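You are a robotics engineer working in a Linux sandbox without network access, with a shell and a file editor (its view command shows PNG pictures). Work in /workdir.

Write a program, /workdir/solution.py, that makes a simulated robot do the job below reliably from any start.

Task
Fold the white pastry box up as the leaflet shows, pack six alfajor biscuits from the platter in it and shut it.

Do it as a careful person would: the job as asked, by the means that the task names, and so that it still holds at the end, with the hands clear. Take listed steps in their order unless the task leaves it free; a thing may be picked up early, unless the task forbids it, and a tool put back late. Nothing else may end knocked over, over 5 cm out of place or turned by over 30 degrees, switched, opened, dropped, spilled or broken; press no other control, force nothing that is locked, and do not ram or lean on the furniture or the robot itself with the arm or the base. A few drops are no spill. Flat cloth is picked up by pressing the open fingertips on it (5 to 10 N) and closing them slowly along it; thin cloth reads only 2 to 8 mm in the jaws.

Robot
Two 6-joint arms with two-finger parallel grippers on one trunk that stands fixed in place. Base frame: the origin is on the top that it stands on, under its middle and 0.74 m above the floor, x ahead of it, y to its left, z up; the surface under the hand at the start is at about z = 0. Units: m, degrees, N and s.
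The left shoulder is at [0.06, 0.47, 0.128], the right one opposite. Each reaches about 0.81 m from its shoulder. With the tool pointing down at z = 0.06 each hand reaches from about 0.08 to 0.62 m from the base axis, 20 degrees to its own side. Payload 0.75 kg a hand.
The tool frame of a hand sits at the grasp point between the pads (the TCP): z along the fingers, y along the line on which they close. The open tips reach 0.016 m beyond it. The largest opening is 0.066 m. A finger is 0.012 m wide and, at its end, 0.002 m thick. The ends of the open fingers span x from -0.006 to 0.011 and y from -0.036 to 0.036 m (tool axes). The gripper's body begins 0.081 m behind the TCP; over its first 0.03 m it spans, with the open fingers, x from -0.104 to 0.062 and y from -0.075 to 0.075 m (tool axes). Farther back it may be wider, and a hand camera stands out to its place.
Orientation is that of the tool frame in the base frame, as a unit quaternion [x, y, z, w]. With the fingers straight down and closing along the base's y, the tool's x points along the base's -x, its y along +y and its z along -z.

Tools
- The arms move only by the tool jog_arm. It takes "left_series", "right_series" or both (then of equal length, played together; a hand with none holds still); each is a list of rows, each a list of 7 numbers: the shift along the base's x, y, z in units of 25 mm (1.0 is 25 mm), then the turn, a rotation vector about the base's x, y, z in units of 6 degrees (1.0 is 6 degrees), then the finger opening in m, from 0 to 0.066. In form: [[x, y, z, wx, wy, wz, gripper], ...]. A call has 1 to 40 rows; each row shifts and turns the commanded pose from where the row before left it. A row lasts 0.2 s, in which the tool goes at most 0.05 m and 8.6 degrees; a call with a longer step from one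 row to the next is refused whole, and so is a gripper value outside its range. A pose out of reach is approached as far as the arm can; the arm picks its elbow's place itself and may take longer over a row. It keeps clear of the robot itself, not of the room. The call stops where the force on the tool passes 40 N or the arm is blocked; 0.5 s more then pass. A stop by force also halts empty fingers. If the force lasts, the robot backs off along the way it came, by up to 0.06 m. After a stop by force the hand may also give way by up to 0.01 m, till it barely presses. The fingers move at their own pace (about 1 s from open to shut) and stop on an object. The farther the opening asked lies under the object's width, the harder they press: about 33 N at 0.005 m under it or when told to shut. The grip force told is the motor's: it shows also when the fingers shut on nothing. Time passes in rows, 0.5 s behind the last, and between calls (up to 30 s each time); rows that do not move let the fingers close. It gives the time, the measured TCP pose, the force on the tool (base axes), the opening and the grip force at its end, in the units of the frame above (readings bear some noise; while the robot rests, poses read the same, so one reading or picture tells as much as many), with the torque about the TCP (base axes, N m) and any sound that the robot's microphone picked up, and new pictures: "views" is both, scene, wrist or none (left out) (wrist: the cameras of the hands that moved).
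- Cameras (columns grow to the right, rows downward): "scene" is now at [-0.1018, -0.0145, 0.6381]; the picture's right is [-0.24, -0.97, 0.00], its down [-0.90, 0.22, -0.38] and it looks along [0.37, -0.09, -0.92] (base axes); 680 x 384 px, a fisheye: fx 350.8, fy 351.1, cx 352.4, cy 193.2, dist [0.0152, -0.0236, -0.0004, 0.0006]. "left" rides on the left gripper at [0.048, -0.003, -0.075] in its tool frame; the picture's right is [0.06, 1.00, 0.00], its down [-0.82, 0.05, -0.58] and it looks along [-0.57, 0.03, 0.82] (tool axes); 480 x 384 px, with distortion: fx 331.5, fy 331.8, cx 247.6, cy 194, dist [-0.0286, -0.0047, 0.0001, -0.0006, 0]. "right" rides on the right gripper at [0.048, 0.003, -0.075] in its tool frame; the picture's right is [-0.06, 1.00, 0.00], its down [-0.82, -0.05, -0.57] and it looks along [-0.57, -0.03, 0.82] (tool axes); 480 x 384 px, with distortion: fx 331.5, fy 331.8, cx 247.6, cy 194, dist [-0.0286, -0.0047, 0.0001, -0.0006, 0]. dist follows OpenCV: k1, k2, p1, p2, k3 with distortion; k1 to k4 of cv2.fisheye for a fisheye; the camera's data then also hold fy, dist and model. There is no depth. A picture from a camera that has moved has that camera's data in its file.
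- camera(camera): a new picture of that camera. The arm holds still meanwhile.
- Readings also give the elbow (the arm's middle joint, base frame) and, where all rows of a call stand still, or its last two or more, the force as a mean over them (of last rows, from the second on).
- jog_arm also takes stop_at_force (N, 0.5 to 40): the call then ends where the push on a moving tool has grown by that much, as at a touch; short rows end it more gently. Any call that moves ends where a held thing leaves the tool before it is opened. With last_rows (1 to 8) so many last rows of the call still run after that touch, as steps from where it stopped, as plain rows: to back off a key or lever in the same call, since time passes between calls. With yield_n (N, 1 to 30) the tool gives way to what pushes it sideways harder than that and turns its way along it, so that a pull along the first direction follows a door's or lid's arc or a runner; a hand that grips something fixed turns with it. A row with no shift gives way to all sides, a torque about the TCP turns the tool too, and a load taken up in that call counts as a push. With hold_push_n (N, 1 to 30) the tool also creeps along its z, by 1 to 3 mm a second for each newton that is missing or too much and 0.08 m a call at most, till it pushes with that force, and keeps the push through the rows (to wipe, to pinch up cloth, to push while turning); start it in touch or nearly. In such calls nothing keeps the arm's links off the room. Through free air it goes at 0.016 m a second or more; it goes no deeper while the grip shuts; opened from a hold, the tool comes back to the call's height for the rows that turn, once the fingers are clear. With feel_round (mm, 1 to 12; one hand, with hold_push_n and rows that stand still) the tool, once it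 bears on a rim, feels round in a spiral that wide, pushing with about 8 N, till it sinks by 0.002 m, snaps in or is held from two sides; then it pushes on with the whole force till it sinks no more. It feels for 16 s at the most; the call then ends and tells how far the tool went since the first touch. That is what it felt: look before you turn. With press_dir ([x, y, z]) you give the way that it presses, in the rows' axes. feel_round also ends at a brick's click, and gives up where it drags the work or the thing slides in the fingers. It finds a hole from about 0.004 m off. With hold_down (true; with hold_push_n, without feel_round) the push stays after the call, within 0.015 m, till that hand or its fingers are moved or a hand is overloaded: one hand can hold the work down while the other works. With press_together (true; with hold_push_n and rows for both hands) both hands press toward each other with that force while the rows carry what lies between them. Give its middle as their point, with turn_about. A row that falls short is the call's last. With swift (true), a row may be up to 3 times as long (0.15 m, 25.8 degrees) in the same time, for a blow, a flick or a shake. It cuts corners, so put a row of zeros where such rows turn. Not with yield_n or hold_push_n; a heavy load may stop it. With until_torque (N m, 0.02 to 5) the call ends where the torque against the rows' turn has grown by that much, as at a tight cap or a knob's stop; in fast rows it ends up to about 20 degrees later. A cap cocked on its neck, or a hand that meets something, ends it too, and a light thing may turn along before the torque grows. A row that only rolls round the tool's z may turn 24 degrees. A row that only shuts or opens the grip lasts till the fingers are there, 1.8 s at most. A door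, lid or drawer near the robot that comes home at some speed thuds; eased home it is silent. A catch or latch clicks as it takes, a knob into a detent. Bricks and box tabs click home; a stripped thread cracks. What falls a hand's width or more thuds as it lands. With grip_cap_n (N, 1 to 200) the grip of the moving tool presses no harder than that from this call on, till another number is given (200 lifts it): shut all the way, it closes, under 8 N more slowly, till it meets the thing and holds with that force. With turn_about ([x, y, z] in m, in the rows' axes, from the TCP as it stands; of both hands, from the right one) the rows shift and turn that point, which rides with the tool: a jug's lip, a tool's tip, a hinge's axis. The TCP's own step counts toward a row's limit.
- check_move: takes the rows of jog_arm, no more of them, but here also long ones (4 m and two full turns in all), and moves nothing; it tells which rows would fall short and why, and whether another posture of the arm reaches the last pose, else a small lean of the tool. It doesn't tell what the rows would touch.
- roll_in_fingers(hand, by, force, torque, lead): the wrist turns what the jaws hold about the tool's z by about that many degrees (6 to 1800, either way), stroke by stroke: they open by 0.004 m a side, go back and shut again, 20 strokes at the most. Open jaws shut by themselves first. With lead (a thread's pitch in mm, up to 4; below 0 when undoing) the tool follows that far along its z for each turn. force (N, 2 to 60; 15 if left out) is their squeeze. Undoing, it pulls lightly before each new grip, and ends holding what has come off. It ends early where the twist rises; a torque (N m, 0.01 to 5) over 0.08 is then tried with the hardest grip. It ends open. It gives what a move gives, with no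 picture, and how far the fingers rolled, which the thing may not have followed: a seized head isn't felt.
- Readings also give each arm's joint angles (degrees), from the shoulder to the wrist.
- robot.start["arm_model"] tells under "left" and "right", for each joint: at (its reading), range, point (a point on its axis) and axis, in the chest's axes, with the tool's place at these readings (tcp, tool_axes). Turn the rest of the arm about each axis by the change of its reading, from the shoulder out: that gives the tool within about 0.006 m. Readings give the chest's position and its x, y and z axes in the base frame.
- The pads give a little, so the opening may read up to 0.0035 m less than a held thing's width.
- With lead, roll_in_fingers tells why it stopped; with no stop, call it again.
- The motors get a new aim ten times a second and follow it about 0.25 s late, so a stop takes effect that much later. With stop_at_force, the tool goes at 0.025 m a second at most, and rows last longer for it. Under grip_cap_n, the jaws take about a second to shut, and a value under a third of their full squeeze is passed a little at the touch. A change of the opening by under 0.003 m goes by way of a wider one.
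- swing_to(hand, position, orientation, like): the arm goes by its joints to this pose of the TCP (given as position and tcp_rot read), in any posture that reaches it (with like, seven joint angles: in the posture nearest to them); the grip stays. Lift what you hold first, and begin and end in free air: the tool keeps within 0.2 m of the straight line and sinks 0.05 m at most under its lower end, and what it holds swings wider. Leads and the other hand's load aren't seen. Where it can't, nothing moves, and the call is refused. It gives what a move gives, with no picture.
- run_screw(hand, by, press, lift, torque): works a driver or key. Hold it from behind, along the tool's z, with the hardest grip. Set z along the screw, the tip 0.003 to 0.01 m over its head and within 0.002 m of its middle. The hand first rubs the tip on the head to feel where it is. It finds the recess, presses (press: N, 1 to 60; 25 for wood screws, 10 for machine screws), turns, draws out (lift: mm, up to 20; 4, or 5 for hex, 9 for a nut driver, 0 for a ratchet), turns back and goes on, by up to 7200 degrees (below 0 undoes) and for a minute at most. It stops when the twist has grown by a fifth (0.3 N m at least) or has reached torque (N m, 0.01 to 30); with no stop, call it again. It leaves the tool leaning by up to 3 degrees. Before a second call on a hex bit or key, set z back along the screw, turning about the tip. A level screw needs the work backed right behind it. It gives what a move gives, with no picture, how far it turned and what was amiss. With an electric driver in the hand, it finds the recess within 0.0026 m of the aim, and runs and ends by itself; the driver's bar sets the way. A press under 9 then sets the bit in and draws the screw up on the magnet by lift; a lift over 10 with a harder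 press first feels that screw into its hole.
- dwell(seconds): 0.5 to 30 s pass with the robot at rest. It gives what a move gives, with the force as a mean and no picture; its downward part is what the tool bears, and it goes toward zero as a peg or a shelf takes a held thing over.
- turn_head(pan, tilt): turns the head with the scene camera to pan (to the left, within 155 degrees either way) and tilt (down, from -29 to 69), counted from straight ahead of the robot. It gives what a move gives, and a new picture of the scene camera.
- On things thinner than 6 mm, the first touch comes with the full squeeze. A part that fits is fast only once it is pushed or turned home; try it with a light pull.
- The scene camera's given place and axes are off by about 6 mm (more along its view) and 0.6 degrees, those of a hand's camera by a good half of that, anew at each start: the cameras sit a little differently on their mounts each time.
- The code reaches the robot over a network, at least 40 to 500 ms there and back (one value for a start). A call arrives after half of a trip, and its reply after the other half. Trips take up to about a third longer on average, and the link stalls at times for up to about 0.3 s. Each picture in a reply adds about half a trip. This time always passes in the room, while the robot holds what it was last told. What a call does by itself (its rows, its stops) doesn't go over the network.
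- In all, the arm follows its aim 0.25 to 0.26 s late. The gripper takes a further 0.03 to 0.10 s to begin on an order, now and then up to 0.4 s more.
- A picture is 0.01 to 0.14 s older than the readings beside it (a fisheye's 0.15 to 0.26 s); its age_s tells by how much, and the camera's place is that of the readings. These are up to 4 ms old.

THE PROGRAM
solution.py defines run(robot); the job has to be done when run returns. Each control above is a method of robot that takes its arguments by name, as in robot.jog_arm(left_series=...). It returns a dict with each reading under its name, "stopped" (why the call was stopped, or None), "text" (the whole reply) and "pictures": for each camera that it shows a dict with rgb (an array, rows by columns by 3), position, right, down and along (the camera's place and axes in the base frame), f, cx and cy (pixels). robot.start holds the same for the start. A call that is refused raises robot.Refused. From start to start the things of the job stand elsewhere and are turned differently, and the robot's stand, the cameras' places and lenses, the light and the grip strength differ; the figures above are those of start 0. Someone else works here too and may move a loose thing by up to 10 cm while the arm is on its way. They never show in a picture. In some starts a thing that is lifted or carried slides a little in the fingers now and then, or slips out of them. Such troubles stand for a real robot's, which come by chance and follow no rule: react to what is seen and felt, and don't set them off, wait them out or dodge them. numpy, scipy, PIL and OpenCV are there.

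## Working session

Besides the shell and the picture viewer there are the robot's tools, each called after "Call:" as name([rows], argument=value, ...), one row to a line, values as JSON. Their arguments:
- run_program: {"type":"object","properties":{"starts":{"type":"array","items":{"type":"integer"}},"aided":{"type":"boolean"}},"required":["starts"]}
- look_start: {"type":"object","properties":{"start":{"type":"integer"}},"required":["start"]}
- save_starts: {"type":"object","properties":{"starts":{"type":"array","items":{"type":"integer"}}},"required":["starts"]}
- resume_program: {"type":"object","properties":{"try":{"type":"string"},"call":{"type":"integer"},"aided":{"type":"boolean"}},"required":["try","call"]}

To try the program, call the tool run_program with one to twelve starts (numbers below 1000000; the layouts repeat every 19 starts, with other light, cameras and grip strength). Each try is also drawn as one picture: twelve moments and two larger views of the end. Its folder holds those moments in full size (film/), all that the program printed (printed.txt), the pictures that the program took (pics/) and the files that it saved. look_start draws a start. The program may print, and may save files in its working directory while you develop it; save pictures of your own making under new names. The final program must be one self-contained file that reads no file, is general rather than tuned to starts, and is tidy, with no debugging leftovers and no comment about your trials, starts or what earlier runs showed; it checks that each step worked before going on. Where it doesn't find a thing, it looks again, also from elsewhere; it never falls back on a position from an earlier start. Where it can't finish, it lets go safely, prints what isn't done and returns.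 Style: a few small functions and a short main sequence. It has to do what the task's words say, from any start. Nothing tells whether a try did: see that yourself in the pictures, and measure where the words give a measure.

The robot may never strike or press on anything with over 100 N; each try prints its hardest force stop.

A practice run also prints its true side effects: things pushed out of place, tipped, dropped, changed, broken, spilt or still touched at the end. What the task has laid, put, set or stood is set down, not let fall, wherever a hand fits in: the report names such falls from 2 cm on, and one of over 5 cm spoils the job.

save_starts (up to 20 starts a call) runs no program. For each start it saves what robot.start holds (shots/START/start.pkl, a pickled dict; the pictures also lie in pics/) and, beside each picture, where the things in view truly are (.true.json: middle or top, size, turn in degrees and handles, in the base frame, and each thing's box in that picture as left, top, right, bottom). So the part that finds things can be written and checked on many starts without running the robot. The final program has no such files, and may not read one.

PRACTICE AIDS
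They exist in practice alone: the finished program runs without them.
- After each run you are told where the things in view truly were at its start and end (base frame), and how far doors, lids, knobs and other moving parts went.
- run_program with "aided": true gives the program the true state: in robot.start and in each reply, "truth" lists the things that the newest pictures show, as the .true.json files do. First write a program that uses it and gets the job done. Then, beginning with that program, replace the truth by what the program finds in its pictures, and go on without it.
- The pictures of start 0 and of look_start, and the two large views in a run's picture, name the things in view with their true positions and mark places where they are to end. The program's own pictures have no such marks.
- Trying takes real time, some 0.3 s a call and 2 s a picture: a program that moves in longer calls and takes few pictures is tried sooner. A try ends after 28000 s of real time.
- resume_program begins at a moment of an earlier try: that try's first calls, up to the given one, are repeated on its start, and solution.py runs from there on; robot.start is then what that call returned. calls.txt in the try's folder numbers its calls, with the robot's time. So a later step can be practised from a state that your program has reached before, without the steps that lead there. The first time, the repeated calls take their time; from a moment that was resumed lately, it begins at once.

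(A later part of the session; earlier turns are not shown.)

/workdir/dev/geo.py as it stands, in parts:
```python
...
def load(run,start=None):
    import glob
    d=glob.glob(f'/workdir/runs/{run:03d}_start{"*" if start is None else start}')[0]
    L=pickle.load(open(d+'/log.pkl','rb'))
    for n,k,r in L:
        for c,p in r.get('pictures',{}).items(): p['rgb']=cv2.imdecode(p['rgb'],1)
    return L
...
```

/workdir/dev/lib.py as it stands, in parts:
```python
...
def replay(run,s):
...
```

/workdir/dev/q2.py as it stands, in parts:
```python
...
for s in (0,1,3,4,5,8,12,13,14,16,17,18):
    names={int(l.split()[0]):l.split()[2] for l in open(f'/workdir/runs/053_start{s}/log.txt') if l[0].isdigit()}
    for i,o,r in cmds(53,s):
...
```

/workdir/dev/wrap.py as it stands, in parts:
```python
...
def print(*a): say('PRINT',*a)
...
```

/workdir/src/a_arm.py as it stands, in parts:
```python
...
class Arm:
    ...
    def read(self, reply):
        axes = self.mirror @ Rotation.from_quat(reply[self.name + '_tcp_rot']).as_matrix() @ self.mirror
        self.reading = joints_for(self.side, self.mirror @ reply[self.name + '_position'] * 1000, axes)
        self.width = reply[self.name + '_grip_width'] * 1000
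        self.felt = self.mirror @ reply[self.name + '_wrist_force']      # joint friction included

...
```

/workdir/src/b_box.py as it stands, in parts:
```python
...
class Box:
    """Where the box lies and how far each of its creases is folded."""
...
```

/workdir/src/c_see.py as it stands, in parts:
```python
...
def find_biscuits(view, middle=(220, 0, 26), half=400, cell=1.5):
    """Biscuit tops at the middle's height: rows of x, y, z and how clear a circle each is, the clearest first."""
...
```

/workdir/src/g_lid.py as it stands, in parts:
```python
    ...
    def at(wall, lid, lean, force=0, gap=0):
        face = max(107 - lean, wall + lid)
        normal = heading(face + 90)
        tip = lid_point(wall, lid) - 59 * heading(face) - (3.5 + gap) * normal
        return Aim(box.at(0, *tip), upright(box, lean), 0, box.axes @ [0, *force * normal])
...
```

```bash
cd /workdir; ls; ls dev; cat dev/wrap.py; cat dev/mk2.sh dev/sum.sh dev/lg.sh
```

```text
__pycache__
dev
pics
runs
shots
solution.py
src
start0
view
C6.pkl
D53.pkl
X6.pkl
box.py
chk.py
core.py
core_old.py
ds.py
dyn.py
dyn2.py
dyn3.py
e1.py
e10.py
e11.py
e12.py
e13.py
e2.py
e3.py
e4.py
e5.py
e6.py
e7.py
e8.py
e9.py
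fake.py
fake2.py
fake3.py
fakehook.py
fing.py
fit0.py
fit1.py
g1.py
g2.py
g3.py
geo.py
kin.py
last.sh
lg.sh
lib.py
lib0.py
logwrap.py
mk.sh
mk2.sh
ops.py
ops2.py
ops2_v1.py
ops_v1.py
q1.py
q2.py
q3.py
q4.py
q5.py
q6.py
room.py
sheet.py
show.sh
st.py
state.py
stiff.py
sum.sh
wrap.py
x1.py
x2.py
x3.py
y1.py

# ======== development harness ========
import os, sys, pickle, traceback
from scipy.spatial import cKDTree
np.set_printoptions(suppress=True,linewidth=250,precision=1)
FAKE='FAKE' in os.environ; _TXT=[]; _BIS=[]; _NOTES=[]
def say(*a): _TXT.append(' '.join(str(x) for x in a))
_v=lambda v,d=0:'('+' '.join(f'{x:.{d}f}' for x in v).replace('-0 ','0 ')+')'
def note(*a): _NOTES.append((len(_W.log)-1,*a))
def _bx(x,y,z,st=12):
    g=[np.linspace(a,b,max(2,int(abs(b-a)/st)+2)) for a,b in (x,y,z)]; P=np.stack(np.meshgrid(*g,indexing='ij'),-1).reshape(-1,3)
    return P[(np.isin(P[:,0],x))|(np.isin(P[:,1],y))|(np.isin(P[:,2],z))]
_BODY=np.vstack([_bx((-28,35),(-75,75),(-81,-111)),_bx((-30,30),(-36,36),(-111,-225)),_bx((-104,-28),(-22,22),(-81,-135)),_bx((38,62),(-10,10),(-66,-88))])
def _fing(g):
    o=[]
    for z in np.linspace(16,-80,25):
        f=lambda *v:np.interp(-z,[-16,40,80],v)
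        o+=[(x,s*(g/2+y),z) for s in(-1,1) for x in (f(-1.5,-12,-23),f(10,21,33)) for y in (f(0,4.5,9),f(2,18,30))]
    return np.array(o)
def _cloud(a,q,g):
    p,R,P,A=chain(a.side,q); t=np.linspace(0,1,16)[:,None]; d=unit(P[3]-P[2]); u=unit(np.cross(d,[0,0,1])); v=np.cross(d,u)
    arm=np.vstack([P[2]+(P[3]-P[2])*t+30*w for w in (u,-u,v,-v)])
    return np.vstack([_BODY@R.T+p,arm]),_fing(g)@R.T+p
_LIM=np.radians([[-175,175],[-104,70],[-88,88],[-175,175],[-105,126],[-175,175]])
def _check(G,paths,free):
    n=max(map(len,paths.values())); worst={}; fr=G.box.frames()
    def mark(k,v,lim,i):
        if v<lim and v<worst.get(k,(1e9,))[0]: worst[k]=(v,i)
    last={a:a.joints for a in G.arms}
    for i in range(n):
        C=[]
        for a in G.arms:
            if a in paths: p,R,g=paths[a][min(i,len(paths[a])-1)][:3]; q=joints_for(a.side,p-R@FINGERTIP,R)
            else: q,g=a.joints,a.opening
            b,f=_cloud(a,q,g); C.append(np.vstack([b,f])); k='F' if a.side>0 else 'K'
            if a not in paths: continue
            mark(k+' jump',-np.degrees(abs(q-last[a]).max()),-20,i); last[a]=q
            mark(k+' reach',606-size(chain(a.side,q)[2][3]-[60,470*a.side,128]),20,i); mark(k+' q5',np.degrees(q[4]),15,i)
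            m=np.degrees(np.minimum(q-_LIM[:,0],_LIM[:,1]-q)); mark(k+f' lim{m.argmin()+1}',m.min(),4,i)
            mark(k+' table',b[:,2].min(),20,i)
            mark(k+' pole',(np.hypot(b[:,0]+.16*b[:,2],b[:,1])-28-12*(b[:,2]<110)).min(),15,i)
            mark(k+' base',np.hypot(b[:len(_BODY),0]-60,b[:len(_BODY),1]-470*a.side).min()-92,15,i)
            if G.mirror[1,1]<0: c=C[-1]; mark(k+' leaflet',.8*(397+.29*(235+c[:,1])+.71*c[:,2]-c[:,0]+(c[:,1]<-290)*999).min(),12,i)
            for nm,(R,t) in fr.items():
                o=PANELS[nm][1]; lo,hi=[*o.min(0),0],[*o.max(0),3]
                l=(b-t)@R; mark(f'{k} {nm}',size(l-np.clip(l,lo,hi)).min(),10,i)
                if free and i>2 and R[2,2]<.99: l=(f-t)@R; mark(f'{k} finger {nm}',size(l-np.clip(l,lo,hi)).min(),4,i)
        mark('hands',cKDTree(C[0]).query(C[1])[0].min(),20,i)
    G.worst=worst
    if worst: say('   !!',', '.join(f'{k} {v:.0f}@{i}/{n}' for k,(v,i) in worst.items()))
_ab=lambda n:{'far wing':'FWg','near wing':'NWg'}.get(n) or ''.join(w[0] for w in n.split()).upper()
def _truth(G,r,state={}):
    "true box pose and angles in the planning frame"
    T={x['name'][17:]:x for x in r.get('truth',[]) if x['name'].startswith('white pastry box')}; f=G.mirror[1,1]; old=dict(state)
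    for n,x in T.items():
        n=n.replace('lid ','').replace('left','far' if f>0 else 'near').replace('right','near' if f>0 else 'far')
        if 'now' in x: state[n]=x['now']
    A=[];B=[]
    if '' in T: A.append(0); B.append(complex(*T['']['centre'][:2])); state['tilt']=T['']['tilt']
    for n,h in (('front wall',-66.5j),('back wall',66.8j),('left side',-89),('right side',89),('lid',116.8j),('lid flap',239.3j),('wall top',-116.5j)):
        if n in T and T[n]['pivot'][2]<.003: A.append(h); B.append(complex(*T[n]['pivot'][:2]))
    if len(A)>1:
        A=np.array(A); B=np.array(B)*1000; a=np.angle(((B-B.mean())*(A-A.mean()).conj()).sum()); c=B.mean()-A.mean()*np.exp(1j*a)
        state['pose']=np.array([c.real,c.imag*f,(np.degrees(a) if f>0 else 180-np.degrees(a))%360])
    bis=[f"b{_v(np.array(x['centre'])*[1000,1000*f,1000])}" for x in r.get('truth',[]) if x['name'].startswith('alfajor') and min([size(np.array(x['centre'])-c) for c in _BIS]+[1])>.003 and not _BIS.append(np.array(x['centre']))]
    news=' '.join(f'{_ab(n)}={v:.0f}' for n,v in state.items() if n!='pose' and round(v)!=round(old.get(n,0)))
    if 'pose' in state and abs(state['pose']-old.get('pose',0)).max()>1.2: news+=f" B{_v(state['pose'])}"
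    elif 'pose' in old: state['pose']=old['pose'] if len(A)<2 else state['pose']
    return state,news+' '+' '.join(bis) if bis else news
def _caller():
    return '>'.join(f.name for f in traceback.extract_stack()[:-2] if f.name not in('run','go','together','main','attempt','step','work','fold_tray','fold_lid','get_ready') and f.name[0] not in '<_')[-24:]
_play0=Rig.play
def _play(G,paths,free=False,**k):
    if FAKE: _check(G,paths,free)
    bad=''
    try: _play0(G,paths,free,**k)
    except Trouble as e: bad=str(e); raise
    finally:
        r=G.reply; s=f"{len(_W.log)-1} t{r['time']:.0f} {_caller()}"
        for a in paths:
            p=a.planned()[0]; s+=f" {'F' if a.side>0 else 'K'}{_v(p)} e{_v(a.measured()[0]-p,1)} f{_v(G.mirror@r[a.name+'_wrist_force'])} g{a.width:.0f}"
        say(s,bad,r.get('heard',''),'|',_truth(G,r)[1])
Rig.play=_play
_view0=Rig.view
def _view(G,arm=None):
    v=_view0(G,arm); st,news=_truth(G,_W.log[-1][2])
    note('view',arm.side if arm else 0,dict(flip=G.mirror[1,1],pose=G.box.pose.copy(),angle=dict(G.box.angle),head=G.head.copy(),zero=[a.zero.copy() for a in G.arms],mount=[a.mount.copy() for a in G.arms],truth=dict(st)))
    if news: say('   seen |',news)
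    return v
Rig.view=_view
_find0=Rig.find_box
def _find(G,*a,**k):
    old=G.box.pose.copy(); v=_find0(G,*a,**k); st=_truth(G,_W.log[-1][2])[0]; d=G.box.pose-st.get('pose',G.box.pose); d[2]=wrap(d[2])
    say(f'{len(_W.log)-1}    box',_v(G.box.pose),'moved',_v(G.box.pose-old,1),'err',_v(d,1),'share %.2f'%edge_share(G.box,G.scene),*[f'{_ab(n)} {G.box.angle[n]:.0f}/{st.get(n,0):.0f}' for w in a for n in w[0]]); return v
_att0=Rig.attempt
def _att(G,action,*a,**k):
    say('##',action.__name__,*[x for x in a if isinstance(x,str)],G.effort); return _att0(G,action,*a,**k)
Rig.attempt=_att
_packed0=packed
def packed(G):
    v=_packed0(G); say('   packed',*[_v(p) for p in v]); return v
Rig.find_box=_find
class _Log:
    def __init__(s,robot):
        s._r=robot; s.start=robot.start; s.Refused=robot.Refused; s.log=[('start',{},robot.start)]
    def __getattr__(s,name):
        f=getattr(s._r,name)
        def g(**k):
            r=f(**k); s.log.append((name,k,r)); return r
        return g
def print(*a): say('PRINT',*a)
_run=run
def run(robot):
    w=globals()['_W']=_Log(robot)
    try: _run(w)
    except Exception: say(traceback.format_exc()[-400:])
    finally:
        def slim(r):
            r=dict(r); r.pop('text',None)
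            if 'pictures' in r: r['pictures']={c:{**p,'rgb':cv2.imencode('.png',np.ascontiguousarray(p['rgb']))[1]} for c,p in r['pictures'].items()}
            return r
        if not FAKE: pickle.dump([(n,k,slim(r)) for n,k,r in w.log],open('log.pkl','wb')); pickle.dump(_NOTES,open('notes.pkl','wb'))
        open('log.txt','w').write('\n'.join(_TXT)+'\n')
cd /workdir; cat src/*.py "$@" dev/wrap.py > solution.py; python3 -m py_compile solution.py
# short summary of a run's logs: bash dev/sum.sh 053 [starts]
r=$1; shift
for d in $( [ $# -gt 0 ] && for s in "$@"; do echo runs/${r}_start$s; done || ls -d runs/${r}_start*); do echo "== $d"; python3 - $d <<'P'
import sys,re
L=open(sys.argv[1]+'/log.txt').read().split('\n'); out=[]; 
for l in L:
    if l.startswith('##'): out.append(l[3:].replace('fold_','').replace(' 0','').strip())
    elif 'PRINT' in l: out.append('!'+re.sub(r'\(the readings.*','',l[6:])[:70])
    elif 'packed' in l: out.append('packed%d'%l.count('('))
    elif 'Error' in l: out.append(l)
    elif ' box (' in l:
        m=re.search(r'share (\S+)(.*)',l); 
        if out and (m[2].strip() or float(m[1])<.55): out[-1]+=' ['+(m[1][1:]+' ' if float(m[1])<.55 else '')+m[2].strip()+']'
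print('; '.join(out))
P
done
# bash dev/lg.sh RUN START FROM TO : log lines with call numbers in a range
awk -v a=$3 -v b=$4 '{ if ($1 ~ /^[0-9]+$/) n=$1; if (n>=a && n<=b) print }' runs/$1_start$2/log.txt | sed 's/fold_//g; s/ t[0-9]* / /; s/  */ /g; s/(the readings.*one)*//; s/the force on the tool passed its limit/FORCE/; s/, approached as far as the arm can//' | cut -c1-${5:-170}
```

```bash
cd /workdir; cat dev/fake2.py dev/fakehook.py; cat dev/q3.py dev/st.py; ls runs 2>/dev/null | tail -3
```

```text
"offline stand-in: follows commands, pictures replaced by belief; checks clearances"
import sys,os,pickle,importlib.util,numpy as np
os.environ['FAKE']='1'
spec=importlib.util.spec_from_file_location('sol','/workdir/solution.py'); S=importlib.util.module_from_spec(spec); spec.loader.exec_module(S)
class Fake:
    Refused=KeyError
    def __init__(s,start):
        s.start=start; s.r={k:v for k,v in start.items() if k!='pictures'}
        s.cmd={n:(np.array(start[n+'_position'])*1000,S.Rotation.from_quat(start[n+'_tcp_rot']).as_matrix()) for n in ('left','right')}
    def jog_arm(s,**k):
        r=s.r=dict(s.r); r['stopped']=None; r['heard']=''
        for n,sd in (('left',1),('right',-1)):
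            p,R=s.cmd[n]; assert len(k[n+'_series'])<=40
            for w in k[n+'_series']: p=p+25*np.array(w[:3]); R=S.turn(np.radians(w[3:6])*6)@R
            s.cmd[n]=p,R; q=S.joints_for(sd,p,R); p,R=S.chain(sd,q+S.sag_and_friction(*S.chain(sd,q))[0])[:2]; N=len(k[n+'_series'])
            p=p+S.UP*max(0,2-(p+R@S.FINGERTIP)[2])
            r[n+'_position']=p/1000; r[n+'_tcp_rot']=S.Rotation.from_matrix(R).as_quat(); r[n+'_grip_width']=w[6]
        r['time']+=.2*N+.7; return r
    def camera(s,camera): return {**s.r,'pictures':s.start['pictures']}
    def __getattr__(s,n): return lambda **k:s.r
S.Arm.learn=lambda s:None
tr,fb=S.track,S.find_biscuits; calls=[0]
def track(box,view,*a):
    calls[0]+=1
    return tr(box,view,*a) if calls[0]<3 else 1
S.track=track
if os.path.exists('/workdir/dev/fakehook.py'): exec(open('/workdir/dev/fakehook.py').read())
os.chdir('/tmp')
for st in sys.argv[1:]:
    calls[0]=0; S._TXT.clear()
    f=Fake(pickle.load(open(f'/workdir/shots/{st}/start.pkl','rb'))); S.run(f); L=S._TXT; print('== start',st,'time',round(f.r['time']),'calls',len(S._W.log))
    for i,l in enumerate(L):
        if '!!' in l or 'PRINT' in l or 'Error' in l: print(l,'  <<',L[i+1].split('e(')[0][:60] if i+1<len(L) else '')
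S.calibrate=lambda rig,n:[S.survey(rig,a,n) for a in rig.arms]
S.edge_share=lambda *a:1
S.gauge=lambda box,view,choices: box.angle.update(S.FRONT_WAYS[-1]) if choices[0] is S.FRONT_WAYS else None
S.check_held=lambda a:None
def _pk(G,o=S._packed0):
    o(G); return np.zeros((6,2))
S._packed0=_pk
def _fb(view,middle=(220,0,26),half=400,cell=1.5):
    return fb(view) if half==400 else np.array([[*middle,1.]])
S.find_biscuits=_fb
exec(open('/workdir/dev/lib.py').read())
import sys
run=int(sys.argv[1]); ims=[]
for a in sys.argv[2:]:
    s,*cs=map(int,a.split(':'))
    for i,rig,v,n in replay(run,s):
        if i in cs:
            im=v.lens['rgb'].copy()
            if not v.carrier: im=cv2.resize(im[60:270,210:540],None,fx=1.9,fy=1.9,interpolation=cv2.INTER_CUBIC)
            im=cv2.resize(im,(627,399)) if not v.carrier else cv2.copyMakeBorder(im,0,15,0,147,0)
            cv2.putText(im,f'{s}:{i}',(5,20),0,.7,(255,255,0),2); ims.append(im)
ims+=[ims[0]*0]*(len(ims)%2)
cv2.imwrite('/workdir/view/a.png',np.vstack([np.hstack(ims[i:i+2]) for i in range(0,len(ims),2)])[...,::-1])
"python3 dev/st.py RUN START CALL -> dev/state.py (rig state for resume_program)"
import sys; sys.path.insert(0,'/workdir/dev')
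from lib import *
run,s,call=map(int,sys.argv[1:4]); L=geo.load(run,s); N=[n for n in notes(run,s) if n[1]=='view']
n=[n for n in N if n[0]>call][0][3]; after=[x for x in N if x[0]>call][1:2]
pose=lambda r,a:(np.array(r[a+'_position'])*1000,Rotation.from_quat(r[a+'_tcp_rot']).as_matrix())
cmd={a:pose(L[0][2],a) for a in('left','right')}
for nm,k,r in L[:call+1]:
    if nm!='jog_arm': continue
    for a in cmd:
        p,R=cmd[a]
        for w in k[a+'_series']: p=p+25*np.array(w[:3]); R=turn(np.radians(w[3:6])*6)@R
        cmd[a]=pose(r,a) if r['stopped'] or any('reach' in key for key in r) else (p,R)
T={}
for x in N:
    if x[0]<=call+1: T=x[3]['truth']
S=dict(flip=n['flip'],pose=n['pose'].tolist(),angle={k:float(v) for k,v in (after[0][3] if after else n)['angle'].items()},head=n['head'].tolist(),zero=[z.tolist() for z in n['zero']],mount=[z.tolist() for z in n['mount']],cmd={a:(p.tolist(),R.tolist()) for a,(p,R) in cmd.items()},truth={k:v for k,v in T.items() if k!='pose'})
S['angle']={k:float(T.get(k,v)) if abs(v)>0 else 0. for k,v in n['angle'].items()}
open('/workdir/dev/state.py','w').write('''

STATE=%r
def restored(robot):
    S=STATE; rig=Rig(robot,robot.start,S['flip']); rig.box.pose[:]=S['pose']; rig.box.angle.update(S['angle']); rig.head[:]=S['head']
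    for a,z,m in zip(rig.arms,S['zero'],S['mount']):
        a.zero[:]=z; a.mount[:]=m; a.anchor(); p,R=map(np.array,S['cmd'][a.name]); a.sent=rig.mirror@p,rig.mirror@R@rig.mirror
        sag,fr=sag_and_friction(*chain(a.side,a.joints)); a.trail=np.clip(a.reading-sag-joints_for(a.side,*a.sent),-fr,fr)
    _truth.__defaults__[0].update(S['truth']); rig.find_box(); return rig
'''%S)
print(L[call][0],{k:round(v) for k,v in S['angle'].items() if v},[ (cmd[a][0]-pose(L[call][2],a)[0]).round(1) for a in cmd])
053_start4
053_start5
053_start8
```

```bash
cd /workdir; bash dev/sum.sh 053 13; grep -n "fold_front\|press_front" runs/053_start13/log.txt | head -5; awk '/## fold_front/{p=1} p{print} /## drag/{if(p){c++; if(c>1) exit}}' runs/053_start13/log.txt | sed 's/fold_//g; s/ t[0-9]* / /; s/  */ /g' | cut -c1-150 | grep -v park | head -70
```

```text
== runs/053_start13
drag; drag; drag; side far [FS 87/84]; drag; !drag: stopped in row 3 (left hand): the force on the tool passed its l; drag; side near [NS 81/83]; ear far back [FS 87/81 FBE 84/85]; ear near back [NS 78/81 NBE 87/88]; ear far front [FS 78/73 FFE 87/85]; ear near front [NS 72/74 NFE 90/86]; square_sides [FS 90/85 NS 81/84]; front [.51 FW 90/90 WT 80/70 IW 99/109]; press_front [.54 ]; press_front 1; press_front 2; drag; !drag: stopped in row 5 (left hand): the force on the tool passed its l [.46 ]; drag; wing far [.47 FWg 96/91]; wing near [.31 NWg 90/91]; drag [.30 ]; flap [.34 F 63/49]; drag; !drag: stopped in row 4 (right hand): the force on the tool passed its  [.32 ]; drag [.32 ]; drag [.31 ]; drag [.30 ]; drag [.33 ]; drag [.32 ]; drag; !Stopped: the box is not to be seen. Not done: fold lid, pack, shut.
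160:## fold_front 0
161:172 t440 fold_front>over K(316 -164 28) e(0.9 1.4 0.3) f(1 2 5) g40   | 
162:173 t443 fold_front K(316 -164 28) e(-1.1 -0.6 -3.1) f(3 1 7) g2   | FS=89 B(228 -146 183)
163:174 t445 fold_front>raise_front K(316 -170 47) e(-1.0 -0.7 -1.5) f(8 6 -4) g2   | FS=90 BW=5 L=4 T=11 NBE=87
165:176 t451 fold_front>raise_front F(209 -1 30) e(-0.7 2.1 -1.6) f(-3 13 3) g0   | FS=90 BW=4 FW=2 T=10
## front 0
172 front>over K(316 -164 28) e(0.9 1.4 0.3) f(1 2 5) g40 | 
173 front K(316 -164 28) e(-1.1 -0.6 -3.1) f(3 1 7) g2 | FS=89 B(228 -146 183)
174 front>raise_front K(316 -170 47) e(-1.0 -0.7 -1.5) f(8 6 -4) g2 | FS=90 BW=5 L=4 T=11 NBE=87
175 d_front>raise_front>over F(208 38 26) e(-0.6 0.5 -0.2) f(2 -1 3) g0 | FS=89
176 front>raise_front F(209 -1 30) e(-0.7 2.1 -1.6) f(-3 13 3) g0 | FS=90 BW=4 FW=2 T=10
177 front>raise_front F(210 -14 48) e(0.1 1.9 -2.8) f(0 0 -6) g0 K(316 -164 28) e(-3.2 -3.5 -3.2) f(-2 -2 8) g2 | FS=91 FFE=87 BW=0 FW=32 T=2 WT=8 IW=
178 front>raise_front F(211 -53 65) e(1.3 0.1 2.7) f(4 -10 0) g54 | FS=90 FFE=89 FW=84 T=0 NFE=89 WT=5 IW=4
179 front>roll_front F(213 -98 43) e(2.4 -0.3 5.4) f(-3 14 5) g54 | FS=89 FFE=106 FW=91 NFE=100 WT=66 IW=16
180 front>roll_front F(213 -101 32) e(1.3 1.0 -5.1) f(-3 10 3) g51 | FS=90 FFE=90 FW=90 NS=90 NFE=93 WT=97 IW=21
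181 front>roll_front F(213 -99 22) e(0.8 0.3 -2.5) f(-3 11 4) g45 | NFE=92 WT=98 IW=35
182 front>roll_front F(213 -97 13) e(0.3 0.0 -3.8) f(-4 12 2) g39 | IW=51
183 front>roll_front F(213 -94 6) e(-0.2 -0.6 -3.1) f(-3 12 2) g32 | NFE=91 IW=60
184 front>roll_front F(213 -88 5) e(0.2 -3.2 -1.6) f(-3 10 2) g25 | FW=89 NFE=90 WT=96 IW=64 B(224 -146 182)
185 front>roll_front F(212 -83 5) e(0.0 -0.5 -1.3) f(4 -11 0) g14 | FS=89 WT=71 IW=103 B(224 -145 181)
186 front>roll_front F(212 -83 5) e(-0.1 1.7 -1.3) f(4 -16 -1) g9 | FW=90 WT=70 IW=110
187 front>roll_front F(212 -83 5) e(1.9 -2.7 7.7) f(3 -9 -1) g50 | FS=90 T=1 IW=109 B(224 -146 182)
188 front>lift F(212 -83 72) e(1.2 -0.4 -3.2) f(-1 2 -6) g50 | T=0
189 front K(316 -164 28) e(-1.9 0.0 -1.4) f(0 1 -5) g30 | FS=89
190 lift F(212 -83 72) e(1.2 -0.4 1.8) f(-1 2 -5) g50 K(316 -164 72) e(-1.8 -0.8 -3.0) f(-1 0 -7) g30 | 
192 box (218 -145 182) moved (-7.2 0.1 -0.6) err (-6.4 0.1 -0.3) share 0.51 FW 90/90 WT 80/70 IW 99/109
## press_front 0
193 press_front>over F(216 -84 66) e(-0.5 1.8 -1.6) f(0 -2 4) g0 | 
194 press_front F(216 -84 54) e(-0.3 0.2 2.0) f(0 1 16) g0 | NS=89 IW=108
195 press_front F(216 -84 54) e(-0.3 0.2 1.7) f(4 -14 32) g0 | 
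196 press_front F(214 -26 76) e(0.9 0.2 1.7) f(4 -12 -1) g0 | 
197 lift F(214 -26 76) e(0.5 1.5 0.8) f(5 -13 1) g0 K(280 -370 150) e(-1.1 -1.4 0.6) f(4 2 -1) g40 | 
199 box (217 -146 182) moved (-0.1 -0.5 0.0) err (-6.5 0.4 -0.3) share 0.54
## press_front 1
200 press_front>over F(261 -84 66) e(-1.6 3.5 -7.4) f(-3 11 -0) g0 | 
201 press_front F(261 -84 54) e(-1.2 -1.5 2.3) f(0 -1 15) g0 | FS=88 NS=88
202 press_front F(261 -84 54) e(-1.1 -1.1 2.2) f(-3 10 21) g0 | 
203 press_front F(259 -25 76) e(1.1 -3.1 1.9) f(7 -13 0) g0 | 
204 lift F(259 -25 76) e(0.9 -2.1 1.3) f(4 -10 -0) g0 K(280 -370 150) e(-0.9 -1.2 1.4) f(1 0 1) g40 | 
206 box (218 -147 181) moved (0.5 -0.8 -0.2) err (-6.0 0.5 -0.5) share 0.57
## press_front 2
207 press_front>over F(171 -87 66) e(-0.6 0.9 -2.5) f(0 -3 3) g0 | 
208 press_front F(171 -87 54) e(-1.2 -0.3 1.9) f(1 -7 18) g0 | 
209 press_front F(171 -87 54) e(-1.1 -0.1 1.7) f(4 -14 30) g0 | IW=107
210 press_front F(170 -28 76) e(0.7 -0.8 2.3) f(3 -12 0) g0 | IW=108
211 lift F(170 -28 76) e(0.3 -0.1 1.6) f(3 -13 0) g0 K(280 -370 150) e(-0.1 0.2 0.9) f(-2 -1 0) g40 | 
213 box (218 -147 181) moved (0.0 -0.2 0.0) err (-6.0 0.3 -0.5) share 0.56
## drag 0
214 bring_box>drag F(218 -141 13) e(-1.3 1.0 -2.5) f(2 -3 3) g0 K(222 -307 13) e(2.5 1.8 -3.4) f(2 -1 4) g0 | 
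215 bring_box>drag F(218 -141 3) e(-0.9 0.6 0.9) f(3 -8 20) g0 K(222 -307 3) e(-0.1 1.0 -0.3) f(-2 -6 26) g0 | 
216 bring_box>drag F(210 -110 11) e(0.0 0.0 0.0) f(-4 11 0) g0 K(219 -277 5) e(0.0 0.0 0.0) f(3 4 -2) g0 stopped in row 5 (left hand): the force on th
PRINT drag: stopped in row 5 (left hand): the force on the tool passed its limit at 40 N (the readings are from after the stop); the commanded pose is
217 bring_box>let_go F(210 -89 62) e(1.0 -4.4 6.5) f(4 -12 -2) g0 K(219 -298 55) e(-0.3 -1.5 -0.6) f(0 1 -7) g0 | L=0 F=1
218 bring_box>lift F(210 -89 72) e(1.5 -3.8 5.9) f(-1 0 -5) g0 K(219 -298 72) e(-0.4 -2.2 -0.0) f(1 0 -7) g0 | 
220 box (212 -116 182) moved (-6.3 30.6 0.6) err (-5.3 0.3 -0.6) share 0.46
## drag 0
```

```bash
cd /workdir; awk '/## fold_front/{p=1} p{print} /## drag/{if(p){exit}}' runs/053_start8/log.txt | sed 's/fold_//g; s/ t[0-9]* / /; s/  */ /g' | cut -c1-150 | grep -v park | head -50; cat dev/lib.py
```

```text
## front 0
154 front>over K(322 -165 28) e(-0.7 -1.3 -1.6) f(2 1 5) g40 | 
155 front K(322 -165 28) e(-1.8 0.8 -2.3) f(-3 -2 4) g2 | FS=90
156 front>raise_front K(322 -171 47) e(-0.1 0.1 -1.0) f(8 7 -4) g2 | L=4 BW=5 T=11 FBE=86
157 d_front>raise_front>over F(221 41 26) e(1.0 -0.7 1.2) f(2 -2 4) g0 | 
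158 front>raise_front F(221 2 30) e(-1.5 2.8 -3.3) f(-4 12 4) g0 | FW=1 NFE=87
159 front>raise_front F(221 -11 48) e(-2.8 2.6 -5.5) f(-1 2 -7) g0 K(322 -165 28) e(-1.5 -2.9 -2.2) f(-4 -6 9) g2 | BW=0 T=1 FS=91 FW=29 WT=8 IW=7 B(2
160 front>raise_front F(221 -50 65) e(0.5 0.1 1.5) f(4 -12 0) g53 | T=0 FFE=89 FS=90 FW=82 WT=5 IW=4 NFE=88
161 front>roll_front F(221 -95 43) e(1.0 1.7 6.0) f(-4 18 7) g53 | FFE=110 FS=89 FW=91 WT=63 IW=17 NFE=100 B(230 -153 182)
162 front>roll_front F(221 -98 32) e(-0.1 1.4 -1.1) f(-3 11 4) g50 | NS=90 FFE=91 FS=90 FW=90 WT=96 IW=18 NFE=93
163 front>roll_front F(221 -97 22) e(-0.9 1.1 -1.3) f(-4 13 5) g45 | FFE=90 WT=98 IW=38 NFE=92
164 front>roll_front F(221 -94 13) e(-1.9 2.2 -4.8) f(-4 14 2) g39 | IW=57
165 front>roll_front F(221 -91 6) e(-1.8 -1.8 2.1) f(-4 12 5) g33 | IW=59 NFE=91 B(230 -150 181)
166 front>roll_front F(221 -86 5) e(-1.4 -4.6 3.8) f(-3 10 5) g25 | FW=89 WT=96 IW=63 NFE=90 B(229 -147 179)
167 front>roll_front F(221 -81 5) e(-1.4 -3.3 4.9) f(7 -28 2) g16 | WT=76 IW=94 B(228 -145 178)
168 front>roll_front F(221 -81 5) e(-1.6 -0.0 4.6) f(0 -9 -1) g9 | NS=89 FS=89 FW=90 WT=77 IW=103
169 front>roll_front F(221 -81 5) e(0.1 -1.1 8.4) f(-3 8 -3) g50 | WT=79 IW=100
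170 front>lift F(221 -81 72) e(0.2 1.7 -1.5) f(-2 4 -4) g50 | WT=80
171 front K(322 -165 28) e(1.8 2.0 0.6) f(4 3 -4) g30 | IW=99
172 lift F(221 -81 72) e(1.7 -1.1 7.9) f(-3 9 -5) g50 K(322 -165 72) e(-0.2 -0.8 -3.1) f(0 -1 -7) g30 | 
174 box (229 -142 179) moved (-2.8 0.6 -1.1) err (1.0 2.1 0.3) share 0.50 FW 90/90 WT 80/80 IW 99/99
## press_front 0
175 press_front>over F(230 -81 66) e(-0.3 2.0 -3.9) f(-1 3 2) g0 | 
176 press_front F(230 -81 54) e(-0.1 -1.0 1.2) f(5 -12 20) g0 click, click | 
177 press_front F(230 -81 54) e(0.2 -0.5 1.1) f(6 -15 32) g0 | 
178 press_front F(230 -22 76) e(-0.6 -1.7 0.3) f(4 -15 -0) g0 | 
179 lift F(230 -22 76) e(-0.5 -0.8 -0.3) f(5 -16 0) g0 K(280 -370 150) e(-1.3 -1.5 1.1) f(5 2 0) g40 | 
181 box (228 -143 179) moved (-0.3 -0.4 0.1) err (0.7 1.7 0.4) share 0.56
## drag 0
import sys,time,pickle,glob; sys.path.insert(0,'/workdir/dev')
import geo
for f in sorted(glob.glob('/workdir/src/[a-y]*.py')): exec(compile(open(f).read(),f,'exec'))
np.set_printoptions(suppress=True,linewidth=200,precision=2)
I=np.eye(3)
def notes(run,s): return pickle.load(open(f'/workdir/runs/{run:03d}_start{s}/notes.pkl','rb'))
def replay(run,s):
    "yields (call index, rig, view, note) for each picture taken"
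    L=geo.load(run,s); N=notes(run,s); V={n[0]:n for n in N if n[1]=='view'}; rig=Rig(None,L[0][2],int(list(V.values())[-1][3]['flip']))
    for i,(n,k,r) in enumerate(L):
        if 'left_position' in r:
            for a in rig.arms: a.read(r)
        if i in V:
            arm={0:None,1:rig.front,-1:rig.back}[V[i][2]]
            yield i,rig,View(r['pictures'][k['camera']],rig.mirror,arm.mount if arm else rig.head,rig.arms,arm),V[i][3]
def overlay(view,box,z=1):
    im=cv2.resize(view.lens['rgb'],None,fx=z,fy=z,interpolation=cv2.INTER_CUBIC)
    for u in view.pixels(visible_edges(box,view)[0]): cv2.circle(im,tuple(((u+.5)*z).astype(int).tolist()),1,(255,0,0),-1)
    return im
def dataset(*runs): return [d for r in runs for d in pickle.load(open(f'/workdir/dev/D{r}.pkl','rb'))]
def setup(d,true=False):
    p=dict(d['pic']); p['rgb']=cv2.imdecode(p['rgb'],1); n=d['note']
    v=View(p,np.diag([1.,n['flip'],1]),n['head'],[]); v.screens=d['screens']
    b=Box(d['after'] if true else n['pose']); b.angle.update({k:x for k,x in d['truth'].items() if k in PANELS} if true else n['angle']); return v,b
```

```bash
cd /workdir; cat > /tmp/t1.py <<'E'
exec(open('/workdir/dev/lib.py').read())
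for s,cs in ((13,(186,189,192,195,199,220,240)),(8,(168,171,174,177,181))):
    L=geo.load(53,s)
    for c in cs:
        r=L[c][2]; print(s,c,L[c][0])
        for x in r.get('truth',[]):
            n=x['name'][17:]
            if any(k in n for k in ('front','inner','top')) : print('   ',n,round(x.get('now',0),1),np.round(np.array(x['pivot'])*1000,1),np.round(np.array(x['centre'])*1000,1))
E
python3 /tmp/t1.py | head -80; python3 dev/q3.py 53 13:192:220 8:174:181
```

```text
13 186 jog_arm
    front wall 90.0 [222.  78.   2.] [222.  78.  27.]
    inner wall 109.6 [222.  85.  54.] [222.  84.  29.]
    wall top 70.5 [222.  78.  52.] [222.  81.  53.]
    left front ear 89.6 [133.  84.  27.] [162.  83.  27.]
    right front ear 89.6 [311.  79.  27.] [282.  80.  27.]
13 189 jog_arm
    wall top 69.7 [221.  79.  52.] [221.  82.  53.]
    inner wall 108.6 [221.  85.  54.] [221.  86.  29.]
    front wall 89.8 [221.  79.   2.] [221.  79.  27.]
    right front ear 89.6 [311.  79.  27.] [281.  80.  27.]
    left front ear 89.6 [132.  86.  27.] [162.  85.  27.]
13 192 camera
13 195 jog_arm
    wall top 70.4 [221.  79.  52.] [221.  83.  53.]
    inner wall 107.7 [222.  86.  54.] [222.  87.  29.]
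    front wall 89.7 [221.  80.   2.] [221.  80.  27.]
    left front ear 89.6 [132.  86.  27.] [161.  85.  27.]
13 199 camera
13 220 camera
13 240 jog_arm
8 168 jog_arm
    front wall 89.7 [230. -78.   2.] [230. -78.  27.]
    inner wall 103.0 [230. -85.  53.] [230. -85.  29.]
    wall top 77.4 [230. -78.  52.] [230. -82.  53.]
    right front ear 89.6 [141. -80.  28.] [170. -80.  28.]
    left front ear 89.6 [319. -84.  27.] [290. -83.  27.]
8 171 jog_arm
    wall top 79.7 [229. -78.  52.] [229. -81.  52.]
    inner wall 99.3 [229. -85.  53.] [229. -85.  28.]
    front wall 89.5 [229. -78.   2.] [229. -78.  27.]
    right front ear 89.6 [140. -80.  27.] [169. -80.  27.]
    left front ear 89.6 [318. -83.  27.] [289. -83.  27.]
8 174 camera
8 177 jog_arm
    wall top 80.5 [229. -78.  51.] [229. -81.  52.]
    inner wall 98.6 [229. -84.  53.] [229. -85.  28.]
    front wall 89.5 [229. -78.   1.] [229. -78.  27.]
    right front ear 89.6 [139. -80.  27.] [169. -80.  27.]
8 181 camera
```

View /workdir/view/a.png

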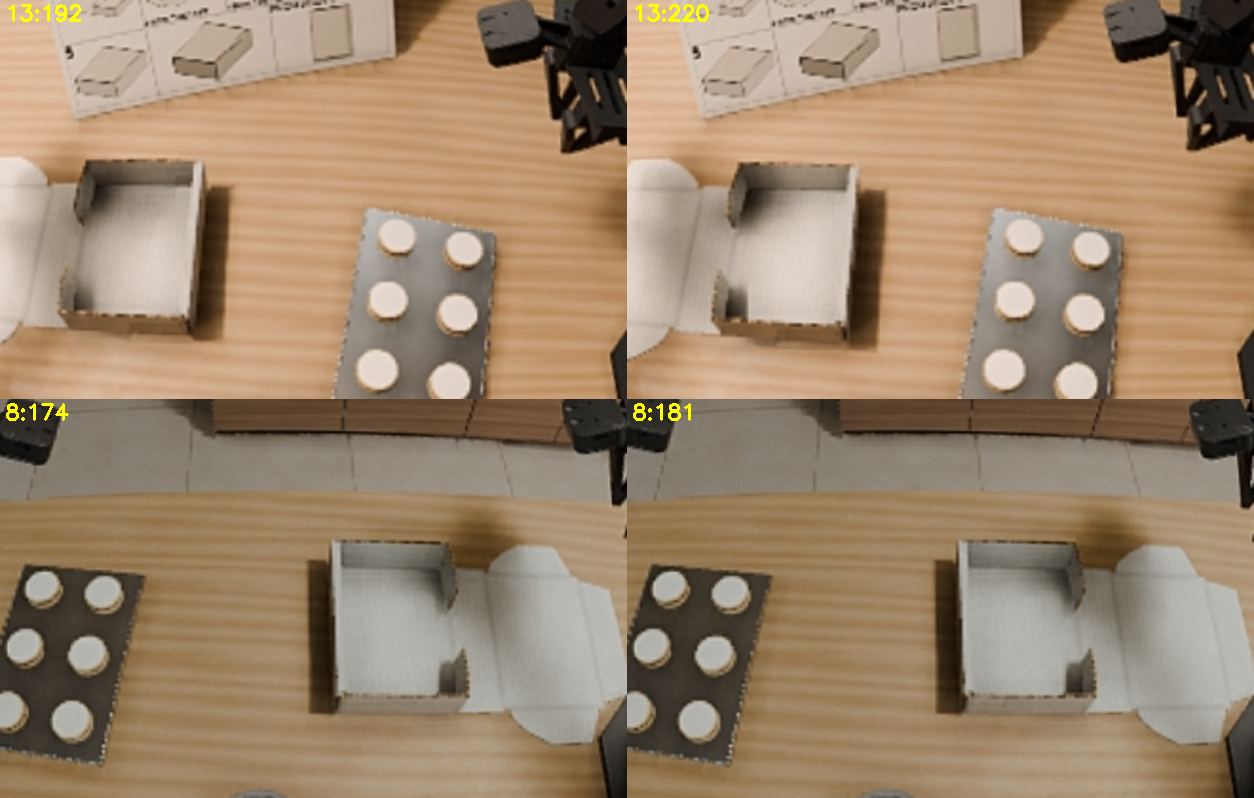

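```bash
cd /workdir; cat dev/ds.py dev/g3.py; grep -h " box (" runs/053_start*/log.txt | wc -l; for d in runs/053_start*; do echo -n "$d: "; grep " box (" $d/log.txt | sed 's/.*err (\([^)]*\)) share \([0-9.]*\).*/\1 \2/' | awk '{e=sqrt($1*$1+$2*$2); printf "%d ", e+.5}'; echo; done
```

```text
"dataset of scene pictures with the belief before them and the truth: python3 dev/ds.py RUN..."
exec(open('/workdir/dev/lib.py').read())
import re,os
_ab=lambda n:{'far wing':'FWg','near wing':'NWg'}.get(n) or ''.join(w[0] for w in n.split()).upper()
for run in map(int,sys.argv[1:]):
  D=[]
  for d in sorted(glob.glob(f'/workdir/runs/{run:03d}_start*')):
    s=int(d.split('start')[1]); L=geo.load(run,s); act={}; cur=''
    for l in open(d+'/log.txt'):
        if l.startswith('##'): cur=l[3:].strip()
        elif ' box (' in l: act[int(l.split()[0])]=(cur,[float(x) for x in re.search(r'box \((.*?)\)',l)[1].split()]); cur=''
    for i,rig,v,n in replay(run,s):
        if v.carrier or i not in act or i<8: continue
        T=dict(n['truth']); t={x['name'][17:]:x for x in L[i][2].get('truth',[]) if x['name'].startswith('white')}
        if 'lid' in t and 'back wall' not in t: T['back wall']=np.degrees(np.arcsin(np.clip((t['lid']['pivot'][2]-.0015)/.05,-1,1)))
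        p=dict(v.lens); p['rgb']=cv2.imencode('.png',p['rgb'])[1]
        D.append(dict(run=run,s=s,i=i,act=act[i][0],after=np.array(act[i][1]),pic=p,screens=v.screens,note=n,truth=T))
  pickle.dump(D,open(f'/workdir/dev/D{run}.pkl','wb')); print(run,len(D))
exec(open('/workdir/dev/lib.py').read()); exec(open('/workdir/src/z_main.py').read())
def choices_for(act):
    w=act.split() or ['']
    if w[0]=='fold_side': return [side_ways(w[1])]
    if w[0]=='fold_ear': return [sweep(w[1]+' side'),sweep(f'{w[1]} {w[2]} ear')]
    if w[0]=='square_sides': return [sweep('far side'),sweep('near side')]
    if w[0]=='fold_wing': return [sweep(w[1]+' wing')]
    if w[0]=='fold_flap': return [sweep('flap')]
    if w[0] in('fold_front','press_front'): return [FRONT_WAYS]
    if w[0] in('raise_back','shut_lid'): return [LID_WAYS]
def side_ways(side): return [{f'{side} side':a,f'{side} front ear':e,f'{side} back ear':e} for a in range(0,106,3) for e in [-np.interp(a,[62,84],[0,33])]]
import os; LUM=float(os.environ.get("LUM",0)); E={}; t=time.time()
for d in dataset(*map(int,sys.argv[1:])):
    ch=choices_for(d['act'])
    if not ch or (d['s']==13 and d['i']>230 and d['run']==53): continue
    v,b=setup(d); track(b,v,(6,4,3,2,2))
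    for _ in range(2): gauge(b,v,ch); sh=track(b,v,(4,3,2,2))
    for n in {n for w in ch for n in w[0]}:
        e=b.angle[n]-d['truth'].get(n,0); E.setdefault((d['act'].split()[0],n),[]).append(e)
        if abs(e)>7 and d["s"]!=13 and not('side' in d['act'] and 'ear' in n): print(d['s'],d['i'],d['act'],n,round(b.angle[n]),round(d['truth'].get(n,0)),round(sh,2))
print("median abs",np.median(np.abs(sum(E.values(),[]))),"mean",np.mean(np.minimum(10,np.abs(sum(E.values(),[])))))
print(time.time()-t)
273
runs/053_start0: 6 2 2 3 3 6 6 6 7 7 6 6 6 
runs/053_start1: 3 3 2 2 4 4 4 3 3 3 
runs/053_start12: 15 3 3 3 2 1 1 1 1 2 2 2 1 1 1 1 4 2 1 1 1 2 1 2 2 2 2 3 
runs/053_start13: 10 10 8 8 7 7 5 5 5 5 6 5 5 5 5 5 6 7 6 6 5 4 3 4 3 37 38 39 39 38 39 39 
runs/053_start14: 5 4 4 4 4 4 5 4 4 5 4 4 4 4 4 5 5 5 4 4 4 4 4 
runs/053_start16: 18 8 7 7 5 6 7 7 6 6 5 6 5 7 6 6 6 6 8 6 6 6 6 6 6 6 5 7 6 6 6 7 6 6 6 6 6 6 5 
runs/053_start17: 5 4 4 3 3 3 1 1 1 1 2 1 1 1 1 1 
runs/053_start18: 10 9 4 5 5 5 6 6 6 6 6 6 6 6 7 6 6 6 6 7 7 7 6 6 8 8 8 
runs/053_start3: 14 3 3 3 3 4 4 3 3 4 
runs/053_start4: 9 2 2 3 4 5 5 5 5 6 6 6 6 6 5 6 5 6 6 5 5 6 6 6 6 6 7 7 7 6 7 7 7 7 5 
runs/053_start5: 6 9 8 8 4 5 4 4 4 4 5 5 4 5 5 
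runs/053_start8: 15 6 7 4 3 4 4 3 3 3 3 4 3 2 2 3 4 4 4 4 4 4 4 3 2 
```

```bash
cd /workdir; cat > /tmp/t2.py <<'E'
exec(open('/workdir/dev/lib.py').read())
ims=[]
for s in (4,8,12,14,16):
    L=geo.load(53,s); log=open(f'/workdir/runs/053_start{s}/log.txt').read().split('\n')
    pk=[int([x for x in log[:j] if x[:1].isdigit()][-1].split()[0])+1 for j,l in enumerate(log) if l.startswith('   packed')]
    for i,rig,v,n in replay(53,s):
        if i in pk:
            for a,z,m in zip(rig.arms,n['zero'],n['mount']): a.zero[:]=z; a.mount[:]=m
            box=Box(n['pose']); seen=find_biscuits(v,box.at(0,0,21),half=115,cell=1); pl=((seen[:,:3]-box.at(0,0,0))@box.axes)[:,:2]
            tb=Box(n['truth']['pose']); T=[(np.array(x['centre'])*1000-tb.at(0,0,0))@tb.axes for x in L[i][2]['truth'] if x['name'].startswith('alf')]
            print(s,i,'seen',*[f'({p[0]:.0f} {p[1]:.0f} {q:.2f})' for p,q in zip(pl,seen[:,3]) if (abs(p)<[80,60]).all()]); print('      true',*[f'({p[0]:.0f} {p[1]:.0f} {p[2]:.0f})' for p in T])
            im=v.lens['rgb'].copy(); cv2.putText(im,f'{s}:{i}',(5,20),0,.7,(255,255,0),2); ims.append(im)
ims+=[ims[0]*0]*(-len(ims)%3)
cv2.imwrite('/workdir/view/a.png',np.vstack([np.hstack(ims[i:i+3]) for i in range(0,len(ims),3)])[...,::-1])
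E
python3 /tmp/t2.py
```

```text
4 436 seen (-52 24 0.73) (63 19 0.32) (60 -36 0.21)
      true (-52 23 12) (-25 -216 17) (122 -249 17) (138 -176 17) (7 -170 17) (48 -232 17)
4 472 seen (-52 25 0.73) (-51 -20 0.73) (-1 -14 0.65) (55 -23 0.59) (2 28 0.44) (59 17 0.36) (-16 -51 0.22)
      true (-52 23 12) (-51 -22 12) (55 -25 12) (1 25 12) (-0 -16 12) (1 -159 17)
8 311 seen (-52 25 0.77) (-50 -22 0.75) (52 26 0.67) (53 -21 0.65)
      true (-52 23 12) (52 24 12) (-52 -24 12) (55 -24 12) (67 -295 17) (-5 -278 17)
8 331 seen (-51 26 0.78) (-50 -21 0.76) (54 26 0.72) (56 -21 0.69) (3 -15 0.67) (4 28 0.44) (-14 -51 0.23)
      true (-53 25 12) (54 23 12) (-53 -22 12) (55 -24 12) (2 25 12) (1 -16 12)
12 361 seen (-52 24 0.73) (54 27 0.71) (-51 -25 0.70) (3 -17 0.63) (55 -23 0.62) (2 28 0.45)
      true (-53 22 12) (54 25 12) (-53 -26 12) (54 -25 12) (1 27 12) (2 -20 12)
14 316 seen (53 27 0.79) (-52 27 0.77) (-53 -20 0.75) (52 -21 0.71) (-1 -17 0.71) (1 28 0.51)
      true (-51 28 12) (54 24 12) (-53 -21 12) (53 -23 12) (1 27 12) (-1 -18 12)
16 435 seen (-52 25 0.79) (-51 -25 0.75) (51 27 0.72) (-1 -17 0.71) (48 -21 0.65) (-2 28 0.54)
      true (-52 25 12) (52 24 12) (-53 -28 12) (50 -24 12) (-2 27 12) (-2 -20 12)
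```

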